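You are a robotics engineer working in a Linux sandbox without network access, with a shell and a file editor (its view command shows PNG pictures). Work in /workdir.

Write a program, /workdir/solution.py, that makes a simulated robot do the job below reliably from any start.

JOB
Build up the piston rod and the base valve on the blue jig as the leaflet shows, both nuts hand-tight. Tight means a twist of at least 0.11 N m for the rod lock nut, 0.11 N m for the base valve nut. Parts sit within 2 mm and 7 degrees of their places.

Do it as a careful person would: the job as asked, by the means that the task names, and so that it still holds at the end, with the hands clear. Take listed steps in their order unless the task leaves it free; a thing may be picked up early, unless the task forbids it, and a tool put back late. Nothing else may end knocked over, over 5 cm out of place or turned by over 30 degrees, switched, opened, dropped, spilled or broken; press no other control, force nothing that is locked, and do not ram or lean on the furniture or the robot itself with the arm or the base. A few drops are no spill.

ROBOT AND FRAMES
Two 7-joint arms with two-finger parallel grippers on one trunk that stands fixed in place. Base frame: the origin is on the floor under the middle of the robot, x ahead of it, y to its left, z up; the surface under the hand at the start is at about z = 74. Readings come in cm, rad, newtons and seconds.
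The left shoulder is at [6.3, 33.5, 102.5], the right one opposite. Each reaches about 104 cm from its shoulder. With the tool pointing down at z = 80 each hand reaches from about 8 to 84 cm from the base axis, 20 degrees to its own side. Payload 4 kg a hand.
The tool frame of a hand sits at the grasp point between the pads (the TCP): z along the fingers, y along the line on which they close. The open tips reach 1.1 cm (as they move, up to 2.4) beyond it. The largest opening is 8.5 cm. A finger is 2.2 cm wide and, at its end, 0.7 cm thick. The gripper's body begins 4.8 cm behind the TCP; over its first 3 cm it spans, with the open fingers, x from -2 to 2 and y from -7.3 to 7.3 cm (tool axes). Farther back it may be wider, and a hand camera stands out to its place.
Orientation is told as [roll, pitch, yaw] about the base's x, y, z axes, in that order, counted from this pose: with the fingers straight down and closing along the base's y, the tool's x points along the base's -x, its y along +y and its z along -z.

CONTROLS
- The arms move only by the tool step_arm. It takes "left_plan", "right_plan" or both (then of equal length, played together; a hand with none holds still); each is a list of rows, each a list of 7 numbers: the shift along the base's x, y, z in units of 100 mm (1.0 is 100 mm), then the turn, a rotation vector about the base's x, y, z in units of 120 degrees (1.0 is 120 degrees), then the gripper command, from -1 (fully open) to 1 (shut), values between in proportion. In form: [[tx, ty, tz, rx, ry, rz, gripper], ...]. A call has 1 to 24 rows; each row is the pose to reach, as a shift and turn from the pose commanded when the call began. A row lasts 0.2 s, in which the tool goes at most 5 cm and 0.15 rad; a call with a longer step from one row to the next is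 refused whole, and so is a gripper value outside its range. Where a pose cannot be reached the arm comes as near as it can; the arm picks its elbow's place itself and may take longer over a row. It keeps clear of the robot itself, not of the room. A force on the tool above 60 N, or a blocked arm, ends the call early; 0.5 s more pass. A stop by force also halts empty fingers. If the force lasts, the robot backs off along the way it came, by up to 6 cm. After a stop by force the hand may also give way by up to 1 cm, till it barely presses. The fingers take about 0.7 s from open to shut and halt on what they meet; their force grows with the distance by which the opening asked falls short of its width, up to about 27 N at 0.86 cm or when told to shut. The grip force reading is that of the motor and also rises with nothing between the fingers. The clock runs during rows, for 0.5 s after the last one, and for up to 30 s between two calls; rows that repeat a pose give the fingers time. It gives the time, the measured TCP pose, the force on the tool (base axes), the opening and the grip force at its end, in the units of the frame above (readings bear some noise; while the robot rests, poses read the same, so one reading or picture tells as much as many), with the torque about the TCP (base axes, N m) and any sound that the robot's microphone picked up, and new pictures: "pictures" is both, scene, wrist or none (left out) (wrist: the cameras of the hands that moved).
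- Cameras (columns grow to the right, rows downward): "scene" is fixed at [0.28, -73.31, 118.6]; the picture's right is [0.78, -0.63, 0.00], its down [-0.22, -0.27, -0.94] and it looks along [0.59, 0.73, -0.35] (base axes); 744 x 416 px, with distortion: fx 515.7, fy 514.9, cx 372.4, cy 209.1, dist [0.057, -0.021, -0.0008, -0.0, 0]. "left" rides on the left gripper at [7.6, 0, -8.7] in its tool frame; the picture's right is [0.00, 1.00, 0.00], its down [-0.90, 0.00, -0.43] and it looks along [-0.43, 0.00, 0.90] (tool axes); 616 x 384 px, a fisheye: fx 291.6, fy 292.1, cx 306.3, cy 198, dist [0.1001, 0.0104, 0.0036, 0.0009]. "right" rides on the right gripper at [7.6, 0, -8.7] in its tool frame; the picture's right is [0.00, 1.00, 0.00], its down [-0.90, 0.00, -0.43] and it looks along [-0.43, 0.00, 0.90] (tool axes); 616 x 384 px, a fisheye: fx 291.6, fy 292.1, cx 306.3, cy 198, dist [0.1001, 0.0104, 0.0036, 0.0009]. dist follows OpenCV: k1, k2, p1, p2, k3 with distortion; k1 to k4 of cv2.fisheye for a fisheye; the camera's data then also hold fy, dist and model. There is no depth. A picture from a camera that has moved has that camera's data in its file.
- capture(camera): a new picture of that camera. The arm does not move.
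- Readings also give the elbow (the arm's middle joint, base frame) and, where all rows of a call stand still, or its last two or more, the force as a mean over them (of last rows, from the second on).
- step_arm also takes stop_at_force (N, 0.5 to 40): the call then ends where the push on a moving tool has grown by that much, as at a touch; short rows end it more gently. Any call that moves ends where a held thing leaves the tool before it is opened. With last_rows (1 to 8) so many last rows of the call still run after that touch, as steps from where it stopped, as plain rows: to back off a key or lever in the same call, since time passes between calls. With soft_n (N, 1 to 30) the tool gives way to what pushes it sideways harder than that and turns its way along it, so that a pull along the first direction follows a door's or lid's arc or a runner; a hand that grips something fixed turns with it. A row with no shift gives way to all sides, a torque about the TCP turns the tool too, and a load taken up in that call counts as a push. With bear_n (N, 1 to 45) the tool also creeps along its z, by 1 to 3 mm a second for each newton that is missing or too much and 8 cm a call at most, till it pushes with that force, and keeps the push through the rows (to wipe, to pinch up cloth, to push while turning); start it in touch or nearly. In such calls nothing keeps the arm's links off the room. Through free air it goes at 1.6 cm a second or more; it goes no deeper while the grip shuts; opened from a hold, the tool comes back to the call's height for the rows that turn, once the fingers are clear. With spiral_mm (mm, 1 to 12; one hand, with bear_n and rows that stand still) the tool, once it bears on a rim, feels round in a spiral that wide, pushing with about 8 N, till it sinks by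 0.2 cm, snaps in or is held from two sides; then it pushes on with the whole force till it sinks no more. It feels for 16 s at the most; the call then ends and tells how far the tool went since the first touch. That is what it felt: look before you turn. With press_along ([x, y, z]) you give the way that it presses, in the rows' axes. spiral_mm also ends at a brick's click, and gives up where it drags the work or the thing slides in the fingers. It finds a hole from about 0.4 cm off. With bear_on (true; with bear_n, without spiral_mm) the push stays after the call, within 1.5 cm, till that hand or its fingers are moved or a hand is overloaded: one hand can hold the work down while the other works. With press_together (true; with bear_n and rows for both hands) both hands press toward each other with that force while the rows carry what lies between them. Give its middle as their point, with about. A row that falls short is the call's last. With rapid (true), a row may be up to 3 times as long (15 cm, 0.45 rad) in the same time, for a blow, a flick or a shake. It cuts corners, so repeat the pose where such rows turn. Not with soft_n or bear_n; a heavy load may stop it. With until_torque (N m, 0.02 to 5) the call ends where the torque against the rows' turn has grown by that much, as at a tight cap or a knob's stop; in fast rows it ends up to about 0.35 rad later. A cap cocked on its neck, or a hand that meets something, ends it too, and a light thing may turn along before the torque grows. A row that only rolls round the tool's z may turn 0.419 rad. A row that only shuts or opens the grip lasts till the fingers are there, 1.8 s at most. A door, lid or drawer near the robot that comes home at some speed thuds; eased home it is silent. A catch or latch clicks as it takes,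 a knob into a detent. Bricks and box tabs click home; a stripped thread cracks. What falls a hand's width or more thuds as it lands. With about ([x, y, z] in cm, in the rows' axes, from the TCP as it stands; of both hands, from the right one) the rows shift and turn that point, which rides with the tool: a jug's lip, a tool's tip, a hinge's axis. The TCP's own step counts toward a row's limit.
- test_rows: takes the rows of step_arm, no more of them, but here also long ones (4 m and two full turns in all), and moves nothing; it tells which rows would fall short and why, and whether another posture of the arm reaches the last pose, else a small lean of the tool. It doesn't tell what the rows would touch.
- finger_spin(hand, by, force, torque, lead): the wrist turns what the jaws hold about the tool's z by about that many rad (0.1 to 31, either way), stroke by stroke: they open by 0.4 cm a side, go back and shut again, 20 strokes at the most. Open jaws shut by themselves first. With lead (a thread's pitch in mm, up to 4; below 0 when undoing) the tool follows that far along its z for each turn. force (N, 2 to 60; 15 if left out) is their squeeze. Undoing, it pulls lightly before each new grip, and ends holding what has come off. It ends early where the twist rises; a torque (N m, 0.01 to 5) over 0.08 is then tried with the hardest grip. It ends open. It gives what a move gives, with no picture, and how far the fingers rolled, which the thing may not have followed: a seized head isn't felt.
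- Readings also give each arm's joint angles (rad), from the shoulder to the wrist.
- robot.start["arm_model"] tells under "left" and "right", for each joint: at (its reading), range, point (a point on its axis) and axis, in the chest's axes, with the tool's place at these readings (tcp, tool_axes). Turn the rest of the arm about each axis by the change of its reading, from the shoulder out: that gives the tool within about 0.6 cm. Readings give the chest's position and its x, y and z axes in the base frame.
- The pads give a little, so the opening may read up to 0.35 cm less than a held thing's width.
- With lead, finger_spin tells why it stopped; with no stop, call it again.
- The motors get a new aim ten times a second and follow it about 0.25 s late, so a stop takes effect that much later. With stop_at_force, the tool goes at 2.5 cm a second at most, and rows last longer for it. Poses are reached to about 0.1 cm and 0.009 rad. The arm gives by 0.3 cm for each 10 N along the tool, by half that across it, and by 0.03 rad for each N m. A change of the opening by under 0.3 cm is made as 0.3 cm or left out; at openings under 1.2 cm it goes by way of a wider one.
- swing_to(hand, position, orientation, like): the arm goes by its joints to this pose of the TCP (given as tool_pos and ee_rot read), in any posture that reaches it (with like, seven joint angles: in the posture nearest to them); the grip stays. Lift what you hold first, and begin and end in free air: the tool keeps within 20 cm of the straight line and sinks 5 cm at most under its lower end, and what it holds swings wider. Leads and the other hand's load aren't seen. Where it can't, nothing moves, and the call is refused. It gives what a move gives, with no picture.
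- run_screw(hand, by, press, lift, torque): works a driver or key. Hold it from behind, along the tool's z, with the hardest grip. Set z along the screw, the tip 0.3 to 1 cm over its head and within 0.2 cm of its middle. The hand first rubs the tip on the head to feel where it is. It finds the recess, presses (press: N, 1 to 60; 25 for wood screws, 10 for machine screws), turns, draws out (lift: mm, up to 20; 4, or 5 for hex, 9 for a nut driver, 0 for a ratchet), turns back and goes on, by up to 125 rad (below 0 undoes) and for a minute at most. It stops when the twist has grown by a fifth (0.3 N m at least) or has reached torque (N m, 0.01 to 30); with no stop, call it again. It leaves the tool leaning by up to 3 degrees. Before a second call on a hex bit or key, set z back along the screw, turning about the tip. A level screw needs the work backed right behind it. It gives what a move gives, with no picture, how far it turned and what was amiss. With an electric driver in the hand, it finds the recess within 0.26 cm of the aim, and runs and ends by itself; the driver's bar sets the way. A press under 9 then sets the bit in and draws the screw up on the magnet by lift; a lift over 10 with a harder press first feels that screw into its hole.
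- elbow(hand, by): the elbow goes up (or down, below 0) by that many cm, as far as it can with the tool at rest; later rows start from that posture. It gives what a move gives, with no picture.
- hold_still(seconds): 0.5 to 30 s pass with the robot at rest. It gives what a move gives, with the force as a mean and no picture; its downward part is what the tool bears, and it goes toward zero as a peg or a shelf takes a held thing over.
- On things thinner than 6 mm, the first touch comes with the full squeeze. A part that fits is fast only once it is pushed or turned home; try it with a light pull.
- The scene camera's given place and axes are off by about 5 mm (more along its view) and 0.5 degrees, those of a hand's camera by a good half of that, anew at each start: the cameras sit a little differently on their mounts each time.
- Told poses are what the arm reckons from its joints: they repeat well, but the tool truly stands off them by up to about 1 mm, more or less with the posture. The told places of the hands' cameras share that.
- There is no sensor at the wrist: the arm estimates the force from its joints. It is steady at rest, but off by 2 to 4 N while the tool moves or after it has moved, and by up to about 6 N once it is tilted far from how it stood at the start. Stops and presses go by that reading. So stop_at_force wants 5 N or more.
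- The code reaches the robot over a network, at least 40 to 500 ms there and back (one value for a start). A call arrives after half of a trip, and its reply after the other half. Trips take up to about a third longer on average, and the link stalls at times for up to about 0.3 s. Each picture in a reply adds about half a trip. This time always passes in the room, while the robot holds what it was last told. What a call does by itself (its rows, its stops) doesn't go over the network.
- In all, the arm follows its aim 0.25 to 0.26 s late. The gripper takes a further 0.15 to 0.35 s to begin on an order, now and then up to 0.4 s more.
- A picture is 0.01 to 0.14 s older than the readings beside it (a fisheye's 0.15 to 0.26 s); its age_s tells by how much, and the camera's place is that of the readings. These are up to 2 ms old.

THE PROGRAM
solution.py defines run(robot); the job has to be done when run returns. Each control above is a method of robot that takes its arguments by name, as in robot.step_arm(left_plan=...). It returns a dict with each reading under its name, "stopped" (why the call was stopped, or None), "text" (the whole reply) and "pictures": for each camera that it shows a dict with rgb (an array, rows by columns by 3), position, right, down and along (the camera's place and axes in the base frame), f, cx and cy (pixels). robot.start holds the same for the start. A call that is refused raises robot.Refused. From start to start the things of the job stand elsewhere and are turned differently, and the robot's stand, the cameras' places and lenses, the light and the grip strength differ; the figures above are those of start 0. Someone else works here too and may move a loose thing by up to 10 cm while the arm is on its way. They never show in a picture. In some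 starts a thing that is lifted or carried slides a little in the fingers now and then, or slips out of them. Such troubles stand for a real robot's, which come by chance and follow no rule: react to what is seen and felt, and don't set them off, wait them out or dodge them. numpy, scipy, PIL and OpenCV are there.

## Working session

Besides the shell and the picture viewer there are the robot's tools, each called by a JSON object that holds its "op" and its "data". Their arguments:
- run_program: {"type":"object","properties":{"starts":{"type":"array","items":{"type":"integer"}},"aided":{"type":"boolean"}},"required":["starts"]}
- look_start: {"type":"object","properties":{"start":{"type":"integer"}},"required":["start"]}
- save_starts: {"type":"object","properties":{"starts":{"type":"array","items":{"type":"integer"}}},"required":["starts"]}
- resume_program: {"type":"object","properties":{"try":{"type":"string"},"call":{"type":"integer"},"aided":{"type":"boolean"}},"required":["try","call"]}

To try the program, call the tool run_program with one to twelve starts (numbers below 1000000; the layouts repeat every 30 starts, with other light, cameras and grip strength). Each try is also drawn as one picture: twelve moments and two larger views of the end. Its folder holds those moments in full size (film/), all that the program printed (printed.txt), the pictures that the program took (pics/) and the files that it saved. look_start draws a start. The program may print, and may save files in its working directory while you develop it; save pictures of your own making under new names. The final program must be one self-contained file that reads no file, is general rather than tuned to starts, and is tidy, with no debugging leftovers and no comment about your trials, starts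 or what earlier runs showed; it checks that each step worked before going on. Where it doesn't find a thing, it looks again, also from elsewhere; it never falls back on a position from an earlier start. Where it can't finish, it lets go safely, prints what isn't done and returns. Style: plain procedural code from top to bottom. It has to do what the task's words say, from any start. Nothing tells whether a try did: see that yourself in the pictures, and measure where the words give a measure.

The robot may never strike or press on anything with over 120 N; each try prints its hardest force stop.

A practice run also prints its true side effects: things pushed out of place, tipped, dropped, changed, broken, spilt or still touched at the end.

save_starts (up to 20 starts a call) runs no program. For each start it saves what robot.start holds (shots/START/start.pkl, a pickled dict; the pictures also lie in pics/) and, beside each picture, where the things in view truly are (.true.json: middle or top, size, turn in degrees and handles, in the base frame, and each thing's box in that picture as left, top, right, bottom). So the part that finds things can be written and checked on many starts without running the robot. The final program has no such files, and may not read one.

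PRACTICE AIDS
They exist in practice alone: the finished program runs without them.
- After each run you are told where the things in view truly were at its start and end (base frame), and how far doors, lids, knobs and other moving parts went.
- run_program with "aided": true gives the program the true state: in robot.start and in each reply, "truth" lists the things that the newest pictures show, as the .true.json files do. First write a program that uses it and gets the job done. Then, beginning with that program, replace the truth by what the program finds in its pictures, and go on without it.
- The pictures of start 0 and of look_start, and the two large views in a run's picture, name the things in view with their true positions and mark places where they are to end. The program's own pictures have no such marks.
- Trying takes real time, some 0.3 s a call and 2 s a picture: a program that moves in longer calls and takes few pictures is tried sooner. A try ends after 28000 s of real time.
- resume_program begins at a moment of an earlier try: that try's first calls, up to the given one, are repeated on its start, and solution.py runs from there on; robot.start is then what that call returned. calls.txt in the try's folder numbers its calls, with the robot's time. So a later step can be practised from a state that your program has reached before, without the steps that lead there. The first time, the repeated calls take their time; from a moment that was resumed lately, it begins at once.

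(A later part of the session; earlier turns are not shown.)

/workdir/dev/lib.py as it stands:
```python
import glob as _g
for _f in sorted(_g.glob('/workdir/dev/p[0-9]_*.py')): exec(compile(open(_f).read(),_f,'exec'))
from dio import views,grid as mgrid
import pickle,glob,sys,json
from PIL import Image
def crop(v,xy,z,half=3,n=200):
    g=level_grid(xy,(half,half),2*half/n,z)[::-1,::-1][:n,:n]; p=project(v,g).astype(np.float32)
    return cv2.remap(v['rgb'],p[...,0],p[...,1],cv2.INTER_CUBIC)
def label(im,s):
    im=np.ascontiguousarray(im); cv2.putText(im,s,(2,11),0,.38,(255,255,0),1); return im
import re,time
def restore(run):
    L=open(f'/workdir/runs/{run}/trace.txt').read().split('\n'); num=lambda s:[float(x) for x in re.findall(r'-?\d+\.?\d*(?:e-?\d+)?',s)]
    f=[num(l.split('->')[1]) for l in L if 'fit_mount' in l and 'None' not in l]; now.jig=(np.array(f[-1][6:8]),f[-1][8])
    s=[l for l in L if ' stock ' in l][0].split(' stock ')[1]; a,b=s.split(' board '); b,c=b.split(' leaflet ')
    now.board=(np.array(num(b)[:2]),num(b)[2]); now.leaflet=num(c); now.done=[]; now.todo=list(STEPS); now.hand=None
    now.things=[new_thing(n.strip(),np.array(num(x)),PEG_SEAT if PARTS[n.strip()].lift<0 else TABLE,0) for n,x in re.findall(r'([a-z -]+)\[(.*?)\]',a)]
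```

```bash
cd /workdir/runs; f(){ echo "== $1"; awk -v a=$2 -v b=$3 '$1>=a && $1<=b' 034_start$1/trace.txt | grep -v "way_between\|elbow\|REFUSED\|strangers\|choose (\|holds\|sight\|part_centre" | sed 's/post \[[^]]*\]//' | cut -c1-190; }; n=$(grep ">fit ((cone" 034_start281/trace.txt | awk '{print $1}'); f 281 $n $((n+110)) | grep -v "lower left\|lower right" | head -42; grep "lower \(left\|right\)" 034_start281/trace.txt | awk '{print $1,$(NF-2),$NF}' | tr '\n' ';' ; echo;  n=$(grep ">fit ((cone" 034_start276/trace.txt | awk '{print $1}'); f 276 $n $((n+90)) | grep -v "lower left\|lower right" | head -24; for s in 277 298; do n=$(grep ">inspect" 034_start$s/trace.txt | tail -$([ $s = 277 ] && echo 1 || echo 2) | head -1| awk '{print $1}'); f $s $((n-3)) $((n+13)); done
```

```text
== 281
 631 1175.2  put_on  -> True
 631 1175.2 fit  -> True
 631 1175.2 >fit ((cone spring,bolt,5.70))
 636 1192.1  >take (<cone spring [ 55.63 -37.37] right t7 -10/30 >)
 640 1199.7   face_share (view,cone spring,[ 55.65 -37.4 ],74.00) -> 1.00
 640 1199.7   >grasp (<cone spring [ 55.65 -37.4 ] right t7 -10/30 >,[ 55.55 -37.39  82.05 -10.     7.  ],[ 55.55 -37.39  76.67 -10.     7.  ])
 642 1204.6    >wedge (right,[ 55.55 -37.39  76.67 -10.     7.  ])
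 651 1212.2    wedge  -> None
 654 1216.2   grasp  -> False
 655 1218.5  take  -> False
 655 1218.5  >inspect (<cone spring [ 55.65 -37.4 ] foot 74.0 lean None to 0>)
 667 1240.9   fit_outline ((view,view,view,view,view),cone spring,[ 55.65 -37.4 ]) -> ([ 55.65 -37.29],14.75,0.33)
 667 1240.9   truth 
 667 1240.9  inspect  -> None
 667 1240.9  >take (<cone spring [ 55.65 -37.29] right t7 20/30 >)
 670 1248.0   face_share (view,cone spring,[ 55.67 -37.21],74.00) -> 1.00
 670 1248.0   >grasp (<cone spring [ 55.67 -37.21] right t7 20/30 >,[ 55.58 -37.25  82.05  20.     7.  ],[ 55.58 -37.25  76.67  20.     7.  ])
 672 1253.2    >wedge (right,[ 55.58 -37.25  76.67  20.     7.  ])
 682 1261.5    wedge  -> None
 685 1265.5   grasp  -> False
 686 1267.7  take  -> False
 686 1267.7  >inspect (<cone spring [ 55.67 -37.21] foot 74.0 lean None to 15>)
 698 1288.5   fit_outline ((view,view,view,view,view),cone spring,[ 55.67 -37.21]) -> ([ 55.57 -37.12],-151.53,0.90)
 698 1288.5   truth 
 698 1288.5  inspect  -> None
 698 1288.5  >take (<cone spring [ 55.57 -37.12] right t7 -40/30 >)
 701 1299.4   face_share (view,cone spring,[ 55.8  -36.92],74.00) -> 1.00
 701 1299.4   >grasp (<cone spring [ 55.8  -36.92] right t7 -40/30 >,[ 55.72 -36.85  82.05 -40.     7.  ],[ 55.72 -36.85  76.67 -40.     7.  ])
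 703 1304.4    >wedge (right,[ 55.72 -36.85  76.67 -40.     7.  ])
 713 1312.6    wedge  -> None
 716 1316.7   grasp  -> False
 717 1319.2  take  -> False
 717 1319.2  >inspect (<cone spring [ 55.8  -36.92] foot 74.0 lean None to -152>)
 729 1343.6   fit_outline ((view,view,view,view,view),cone spring,[ 55.8  -36.92]) -> ([ 55.76 -37.09],-171.24,0.36)
 729 1343.6   truth 
 729 1343.6  inspect  -> None
 729 1343.6  >take (<cone spring [ 55.76 -37.09] right t7 50/30 >)
 732 1350.7   face_share (view,cone spring,[ 55.79 -37.17],74.00) -> 1.00
 732 1350.7   >grasp (<cone spring [ 55.79 -37.17] right t7 50/30 >,[ 55.73 -37.25  82.05  50.     7.  ],[ 55.73 -37.25  76.67  50.     7.  ])
 734 1355.8    >wedge (right,[ 55.73 -37.25  76.67  50.     7.  ])
643 1.97 0.0;644 1.97 0.0;645 1.97 0.1;646 1.97 0.0;647 1.97 0.1;648 1.97 0.0;649 1.97 0.1;650 1.97 0.3;651 2.0 1.5;673 1.97 0.0;674 1.97 0.1;675 1.97 0.0;676 1.97 0.1;677 1.97 0.1;678 1.97 0.0;679 1.97 0.1;680 1.97 0.2;681 1.97 0.5;682 1.97 0.0;704 1.97 0.0;705 1.97 0.0;706 1.97 0.1;707 1.97 0.0;708 1.97 0.1;709 1.97 0.0;710 1.97 0.1;711 1.97 0.1;712 1.97 0.0;713 1.97 0.7;735 1.91 0.0;736 1.91 0.0;737 1.91 0.1;738 1.91 0.0;739 1.91 0.2;740 1.91 0.0;741 1.91 0.0;742 1.91 0.4;743 1.91 0.1;744 1.97 0.9;
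== 276
 666 1260.8  put_on  -> True
 666 1260.8 fit  -> True
 666 1260.8 >fit ((cone spring,bolt,5.70))
 671 1277.1  >take (<cone spring [ 53.97 -22.05] right t0 10/30 >)
 675 1285.4   face_share (view,cone spring,[ 53.97 -22.1 ],74.00) -> 1.00
 675 1285.4   >grasp (<cone spring [ 53.97 -22.1 ] right t0 10/30 >,[ 53.97 -22.1   81.93  10.     0.  ],[ 53.97 -22.1   76.55  10.     0.  ])
 677 1290.5    >wedge (right,[ 53.97 -22.1   76.55  10.     0.  ])
 687 1298.8    wedge  -> None
 690 1302.8   grasp  -> False
 691 1305.0  take  -> False
 691 1305.0  >inspect (<cone spring [ 53.97 -22.1 ] foot 74.0 lean None to 0>)
 703 1329.8   fit_outline ((view,view,view,view,view),cone spring,[ 53.97 -22.1 ]) -> None
 703 1329.8   truth 
 703 1329.8  inspect  -> None
 703 1329.8  >survey (0)
 731 1382.7  survey  -> 
 731 1382.7  take_stock ((view,view,view,view,view,view,view,view)) -> True
 731 1382.7  stock base valve nut[ 34.55 -14.48] cone spring[ 61.66 -16.87]None board ([ 69.8  -31.35],106) leaflet (82.25,-38.85,3.75)
 731 1382.7  >inspect (<cone spring [ 61.66 -16.87] foot 74.0 lean None to 0>)
 743 1410.1   fit_outline ((view,view,view,view,view),cone spring,[ 61.66 -16.87]) -> ([ 61.74 -16.9 ],23.42,0.13)
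 743 1410.1   truth 
 743 1410.1  inspect  -> None
 743 1410.1  >take (<cone spring [ 61.74 -16.9 ] right t0 20/30 >)
== 277
 708 1602.5   face_share (view,base valve nut,[68.6  4.8],74.00) -> 0.67
 709 1605.0  take  -> False
 709 1605.0  >inspect (<base valve nut [68.6  4.8] foot 74.0 lean None to 0>)
 716 1625.0   fit_outline ((view,view),base valve nut,[68.6  4.8]) -> ([68.55  4.92],-170.06,177.11)
 716 1625.0   truth 
 716 1625.0  inspect  -> None
 716 1625.0  >take (<base valve nut [68.55  4.92] left t0 -130/-0 >)
 720 1638.6   face_share (view,base valve nut,[68.61  4.77],74.00) -> 0.50
 720 1638.6   corner_heading (view,(68.61,4.77,74.70),0.92) -> 29.18
 721 1642.0  take  -> False
 721 1642.0  >take (<base valve nut [68.61  4.77] right t38 79/180 post None>)
== 298
 695 1415.4   face_share (view,valve body,[60.03  7.52],78.35) -> 1.00
 696 1417.7  put_on  -> True
 696 1417.7 fit  -> True
 696 1417.7 >fit ((large disc,bolt,5.50))
 696 1417.7  >inspect (<large disc [ 65.34 -20.13] foot 75.9 lean None to 0>)
 708 1447.6   fit_outline ((view,view,view,view,view),large disc,[ 65.34 -20.13]) -> ([ 63.85 -19.95],174.90,29.76)
 708 1447.6   truth large valve disc [63.7, -19.9, 75.5] yaw -80.0 tilt 29
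 708 1447.6  inspect  -> None
 708 1447.6  choose_turn (<large disc [ 63.85 -19.95] foot 74.8 lean 29.76 to 175>) -> <turn large disc right grip [ 62.57 -19.84  77.53  -5.1   12.  ] -> t-18 w2.7 pt [0.85 0.   2.2 ] rest 
 709 1454.2  >grasp (<turn large disc right grip [ 62.57 -19.84  77.53  -5.1   12.  ] -> t-18 w2.7 pt [0.85 0.   2.2 ] rest 0.37>,[ 62.57 -19.84  82.53  -5.1   12.  ],[ 62.57 -19.84  77.53  
```

```bash
cd /workdir/runs; python - <<'E'
import glob,re
for d in sorted(glob.glob('032_*')+glob.glob('033_*')+glob.glob('034_*')):
    L=open(d+'/trace.txt').read().split('\n')
    for i,l in enumerate(L):
        if '>wedge' in l:
            g=re.search(r'\[(.*)\]',l)[1].split(); k=i+1; s=[]
            while 'wedge  ->' not in L[k]:
                m=re.search(r'at \[(.*?)\] F \[(.*?)\] w (\S+) g (\S+)',L[k]); s.append((float(m[1].split()[2])-float(g[2]),m[2].split(', ')[2],m[3],m[4])); k+=1
            res=next(x for x in L[k:] if 'grasp  ->' in x).split()[-1]
            nx=next((x for x in L[k:] if 'put_on  ->' in x or 'set_down  ->' in x or 'take  -> False' in x),'').split()[2:]
            print(d[-3:],'t',g[4],'w0',s[0][2],'n',len(s),'Fz0',s[0][1],' '.join(f'[{a:.2f} F{b} w{c} g{e}]' for a,b,c,e in s[-2:]),res,' '.join(nx))
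E
```

```text
265 t 0. w0 1.95 n 7 Fz0 0.5 [0.13 F-0.5 w1.95 g0.9] [0.08 F1.6 w1.98 g1.3] True put_on -> True
266 t 0. w0 1.96 n 8 Fz0 2.0 [0.11 F1.9 w1.99 g0.8] [0.07 F4.0 w1.99 g1.6] True put_on -> True
267 t 0. w0 2.0 n 10 Fz0 1.7 [0.00 F4.5 w2.04 g0.9] [-0.06 F5.3 w2.04 g33.7] True put_on -> True
269 t 0. w0 1.95 n 7 Fz0 1.8 [0.15 F1.7 w1.95 g0.3] [0.10 F2.8 w2.01 g1.4] False take -> False
274 t 0. w0 2.01 n 9 Fz0 2.8 [-0.05 F3.7 w2.01 g0.9] [-0.10 F6.0 w2.05 g1.3] True put_on -> True
276 t 0. w0 1.92 n 10 Fz0 2.2 [-0.07 F1.5 w1.92 g0.0] [-0.08 F0.8 w1.92 g0.1] False take -> False
276 t 0. w0 1.92 n 9 Fz0 1.7 [0.06 F2.5 w1.95 g1.1] [-0.02 F3.0 w2.05 g1.9] True put_on -> True
277 t 4. w0 1.92 n 7 Fz0 -0.7 [0.06 F-1.2 w1.92 g0.1] [0.02 F-1.4 w1.96 g1.4] True put_on -> True
278 t 0. w0 1.96 n 10 Fz0 -0.2 [0.01 F0.2 w1.99 g0.5] [-0.01 F1.1 w2.04 g1.6] True put_on -> True
280 t 0. w0 1.95 n 10 Fz0 0.3 [0.00 F0.7 w1.99 g1.1] [0.00 F1.0 w1.99 g0.6] True put_on -> True
281 t 7. w0 1.97 n 9 Fz0 0.8 [-0.01 F2.2 w1.97 g0.3] [-0.07 F3.2 w2.0 g1.5] False take -> False
281 t 7. w0 1.97 n 10 Fz0 0.8 [-0.06 F1.0 w1.97 g0.5] [-0.05 F0.2 w1.97 g0.0] False take -> False
281 t 7. w0 1.97 n 10 Fz0 0.9 [-0.06 F0.4 w1.97 g0.0] [-0.09 F-0.2 w1.97 g0.7] False take -> False
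281 t 7. w0 1.91 n 10 Fz0 2.2 [-0.03 F1.3 w1.91 g0.1] [-0.07 F2.4 w1.97 g0.9] True put_on -> True
282 t 0. w0 1.94 n 8 Fz0 -0.2 [0.06 F1.6 w1.98 g0.7] [0.02 F1.8 w1.98 g1.2] True put_on -> True
283 t 0. w0 2.0 n 8 Fz0 0.9 [0.10 F2.1 w2.0 g0.4] [0.02 F2.6 w2.04 g1.2] True put_on -> True
298 t 0. w0 1.96 n 8 Fz0 1.1 [0.08 F-0.1 w1.96 g1.1] [-0.02 F1.3 w1.99 g1.8] True put_on -> True
299 t 0. w0 1.96 n 8 Fz0 -1.2 [0.06 F0.1 w2.0 g0.8] [0.00 F0.2 w2.04 g2.1] True put_on -> True
```

```bash
cd /workdir/runs; python - <<'E'
import glob,re
for d in sorted(glob.glob('032_*')+glob.glob('034_*')):
    L=open(d+'/trace.txt').read().split('\n'); o=[]
    for i,l in enumerate(L):
        if '>screw_on' in l:
            m=re.search(r'want \[(.*?)\] at \[(.*?)\] F \[(.*?)\]',L[i+1]); e=next(x for x in L[i:] if 'screw_on  ->' in x)
            g=[x for x in L[:i] if '>grasp' in x][-1]; k=L.index(g)
            o.append((f'{float(m[2].split()[2])-float(m[1].split()[2])-.55:.2f} F{m[3].split(", ")[2]}' if m else 'none')+f' calls {int(e.split()[0])-int(l.split()[0])} {e.split()[-1]}'+(' graspstop' if 'lower!' in L[k+1] else ''))
    print(d[-3:],' | '.join(o))
E
cat 034_start275/calls.txt | sed -n 493,500p | cut -c1-250
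```

```text
265 0.01 F1.4 calls 131 True | 0.06 F2.9 calls 132 True
266 -0.11 F0.7 calls 126 True | -0.00 F1.9 calls 133 True
267 -0.10 F0.2 calls 126 True | 0.06 F1.6 calls 132 True
274 -0.04 F5.1 calls 125 True | 0.10 F2.7 calls 131 True
275 none calls 2 False | -0.02 F0.3 calls 133 True
276 -0.03 F-0.1 calls 125 True | 0.03 F1.9 calls 131 True
277 -0.00 F1.9 calls 126 True | 0.04 F-2.2 calls 132 True
278 -0.08 F3.8 calls 125 True | 0.09 F1.1 calls 132 True
279 -0.08 F3.1 calls 126 True
280 -0.03 F-1.6 calls 126 True | 0.08 F1.0 calls 133 True
281 -0.16 F2.1 calls 125 True | 0.05 F3.0 calls 131 True
282 -0.09 F1.1 calls 126 True | 0.12 F0.4 calls 132 True
283 -0.03 F0.4 calls 125 True | 0.05 F1.4 calls 133 True
298 -0.09 F1.1 calls 125 True | 0.06 F2.7 calls 131 True
299 0.03 F0.3 calls 126 True | 0.01 F1.9 calls 132 True
493 1136.7 s step_arm
494 1138.1 s step_arm
495 1140.2 s step_arm
496 1142.7 s step_arm
497 1144.5 s step_arm
498 1145.4 s step_arm
499 1146.8 s step_arm
500 1148.1 s step_arm
```

```bash
cd /workdir/runs; grep -h "RESULT" 033_*/trace.txt | sed 's/.*RESULT //' | sort | cut -c1-130; awk '$1>=917' 034_start275/trace.txt | grep "fit_outline\|>set_down" | cut -c1-170
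```

```text
banded piston bench z7: [50.5, -6.3, 74.7] t0 -> ok turns 0 
base valve nut bench z12: ? -> ok turns 1 
base valve nut jig z12: ? -> ok turns 0 
foam buffer bench z6: ? -> ok turns 0 
foam buffer bench z7: [40.4, 28.4, 75.3] t0 -> ok turns 0 
foam buffer jig z20: [52.7, -8.8, 75.6] t90 -> ok turns 1 [38.0, -16.0, 75.3] t0
guide bush bench z6: [41.3, 39.5, 75.0] t0 -> ok turns 0 
guide bush bench z7: [66.4, -48.5, 75.0] t0 -> ok turns 0 
guide bush jig z12: [72.1, -10.6, 75.0] t0 -> LOST turns 0 
large disc bench z12: ? -> ok turns 0 
large disc bench z12: [60.7, -7.9, 75.3] t0 -> ok turns 0 
large disc board z7: [68.5, -37.7, 75.9] t0 -> LOST turns 0 
rebound bumper bench z12: ? -> ok turns 0 
rebound bumper bench z6: ? -> ok turns 0 
rod lock nut bench z6: ? -> ok turns 0 
rod lock nut bench z7: ? -> ok turns 2 
rod lock nut board z20: ? -> ok turns 0 
rod lock nut jig z7: ? -> ok turns 0 
rod seal bench z20: [42.2, 1.9, 74.4] t180 -> ok turns 0 
rod seal bench z6: [63.7, -29.2, 74.4] t0 -> ok turns 0 
small disc board z20: [68.5, -25.1, 74.9] t0 -> LOST turns 0 
small disc board z6: [72.3, -23.9, 74.6] t31 -> ok turns 1 [53.7, -32.1, 74.1] t0
spacer sleeve bench z12: [43.9, -25.7, 74.5] t180 -> ok turns 0 
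spacer sleeve bench z6: [48.8, 33.9, 74.9] t90 -> ok turns 1 [50.0, 32.0, 74.5] t180
stop plate bench z6: [38.2, 10.3, 74.2] t0 -> ok turns 0 
stop plate board z6: ? -> ok turns 0 
striker cap bench z12: [53.6, 27.2, 74.5] t0 -> ok turns 0 
striker cap bench z6: [50.1, 8.6, 75.4] t153 -> ok turns 2 [38.0, -8.0, 74.5] t180
striker cap board z20: [68.6, -37.7, 75.3] t0 -> ok turns 0 
top-out spring bench z7: [42.3, -7.8, 75.1] t90 -> ok turns 1 [38.0, -8.0, 75.3] t0
valve body board z20: [61.9, -10.5, 75.3] t180 -> LOST turns 0 
valve body jig z6: [60.9, -18.5, 75.7] t0 -> LOST turns 0 
valve bolt bench z20: ? -> LOOP turns 6 
valve bolt bench z6: ? -> ok turns 0 
valve bolt bench z7: ? -> ok turns 1 
valve bolt board z7: ? -> LOST turns 0 
valve bolt board z7: ? -> LOST turns 0 
valve bolt board z7: ? -> LOST turns 0 
 933 1978.9   fit_outline ((view,view,view,view,view),valve bolt,[ 58. -52.]) -> ([ 58.  -52.1],-79.21,99.18)
 940 1996.0  >set_down (<turn valve bolt right grip [ 58.02 -52.23  76.93 -79.21  -4.  ] -> t5 w1.9 pt [0.   0.   1.94] rest 1.05>)
 957 2031.6   fit_outline ((view,view,view,view,view),valve bolt,[ 58. -52.]) -> ([ 58.03 -52.06],-78.48,99.18)
 964 2048.8  >set_down (<turn valve bolt right grip [ 58.06 -52.19  76.93 -78.48  -4.  ] -> t5 w1.9 pt [0.   0.   1.94] rest 1.05>)
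 981 2084.6   fit_outline ((view,view,view,view,view),valve bolt,[ 58. -52.]) -> ([ 57.98 -52.12],-76.69,99.19)
 988 2101.8  >set_down (<turn valve bolt right grip [ 58.01 -52.26  76.93 -76.69  -4.  ] -> t5 w1.9 pt [0.   0.   1.94] rest 1.05>)
1005 2137.7   fit_outline ((view,view,view,view,view),valve bolt,[ 58. -52.]) -> ([ 58.05 -52.04],-75.62,99.16)
1012 2155.2  >set_down (<turn valve bolt right grip [ 58.08 -52.17  76.93 -75.62  -4.  ] -> t5 w1.9 pt [0.   0.   1.94] rest 1.05>)
```

```bash
cd /workdir/dev; python an.py 034 1 | grep "^   "; cat e39.py
```

```text
     .75 .81 .81 .79 .71 .71 .88 .92 .29 .88 1.00 .88 .44 1.00 .98 .88 1.00 .85 1.00 1.00
     .77 .81 .81 .79 .62 .69 .88 .90 .65 .90 .90 .83 .92 1.00 1.00
     .75 .81 .81 .79 .71 .73 .88 .88 .81 .90 .85 .85 1.00 .85 1.00 .90 1.00 .88 1.00 1.00
     .75 .81 .81 .79 .73 .71 .88 .90 .40 .90 1.00 .88 .79 1.00 .79 .90 1.00 .88 1.00 1.00
     .75 .83 .79 .77 .69 .60 .88 .90 .54 .88 .90 1.00 .79 1.00 .54 .88 1.00 .85 1.00 1.00
     .75 .83 .75 .77 .71 .73 .85 .90 .81 .92 .90 .85 .98 1.00 .88 .83 1.00
     .77 .81 .81 .79 .69 .44 .88 .88 .71 .88 1.00 .88 .83 1.00 .65 .88 1.00 .88 1.00 1.00
     .77 .81 .81 .79 .71 .65 .88 .92 .48 .85 1.00 .88 .81 1.00 .94 .92 1.00 .88 1.00 1.00
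     .75 .83 .81 .77 .71 .75 .88 .90 .46 .90 1.00 .98 .52 1.00 .29 .98 1.00 .98 1.00 1.00
     .77 .81 .77 .81 .71 .54 .85 .90 .50 .92 1.00 .85 .75 1.00 .58 .92 1.00 .88 1.00 1.00
     .75 .81 .83 .79 .71 .69 .88 .92 .46 .65 1.00 .85 .81 1.00 .75 .85 1.00 .85 1.00 1.00
     .77 .81 .81 .79 .71 .75 .85 1.00 .38 .90 .92 .85 .54 1.00 .65 .90 1.00 .85 1.00 1.00
from ins import *
D=load('033')
for ids,name in (((16,28,36,43),'striker cap'),((18,56),'rod seal'),((21,34,79,44),'rod lock nut')):
    for i in ids:
        vs=prep(D[i][2]); xy,to,lean=fit_outline(vs,name,vs[0]['target'][1]); print(i,shows_mark(vs,name,xy),end='; ')
restore('033_start268'); print(hand_spheres(2)[16:19])
import lib
for name,xy,to,lean in (('valve bolt',(58.42,-1.76),9,99),('valve bolt',(46,0),9,99),('striker cap',(45,-10),0,180),('rod seal',(45,-10),0,180),('foam buffer',(45,-10),0,180),('guide bush',(45,-10),0,180),('guide bush',(45,-10),70,116),('cone spring',(45,-10),0,180),('cone spring',(45,-10),200,104),('rod lock nut',(45,-10),0,180),('base valve nut',(45,-10),120,90),('large disc',(45,-10),20,52),('top-out spring',(45,-10),20,90)):
    keep=list(now.things); now.things=[t for t in now.things if t.name!=name]; now.todo=[s for s in STEPS if s[0]==name]
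    th=new_thing(name,np.array(xy,float),TABLE,lean); th.toward=to; print(name,lean,end=': ')
    for _ in range(4):
        t=time.time(); p=choose_turn(th); t1=time.time()
        if p is None: print('none'); break
        lib.pose_of=lambda h:p.way[1]; r=choose_place(p)
        print(f'[{p.hand[0]} az{p.way[2][3]:.0f} {p.way[2][4]:.0f}->{p.tilt:.0f} pt{p.point[::2]} rest {p.rest:.1f} lie {p.lie} {t1-t:.1f}s {time.time()-t1:.1f}s]',end=' ')
        if r is None: print('noplace'); break
        th=r[0]; print(th.xy,'%.0f'%th.toward,end=' ')
        if th.lean==0: print(); break
    now.things=keep
```

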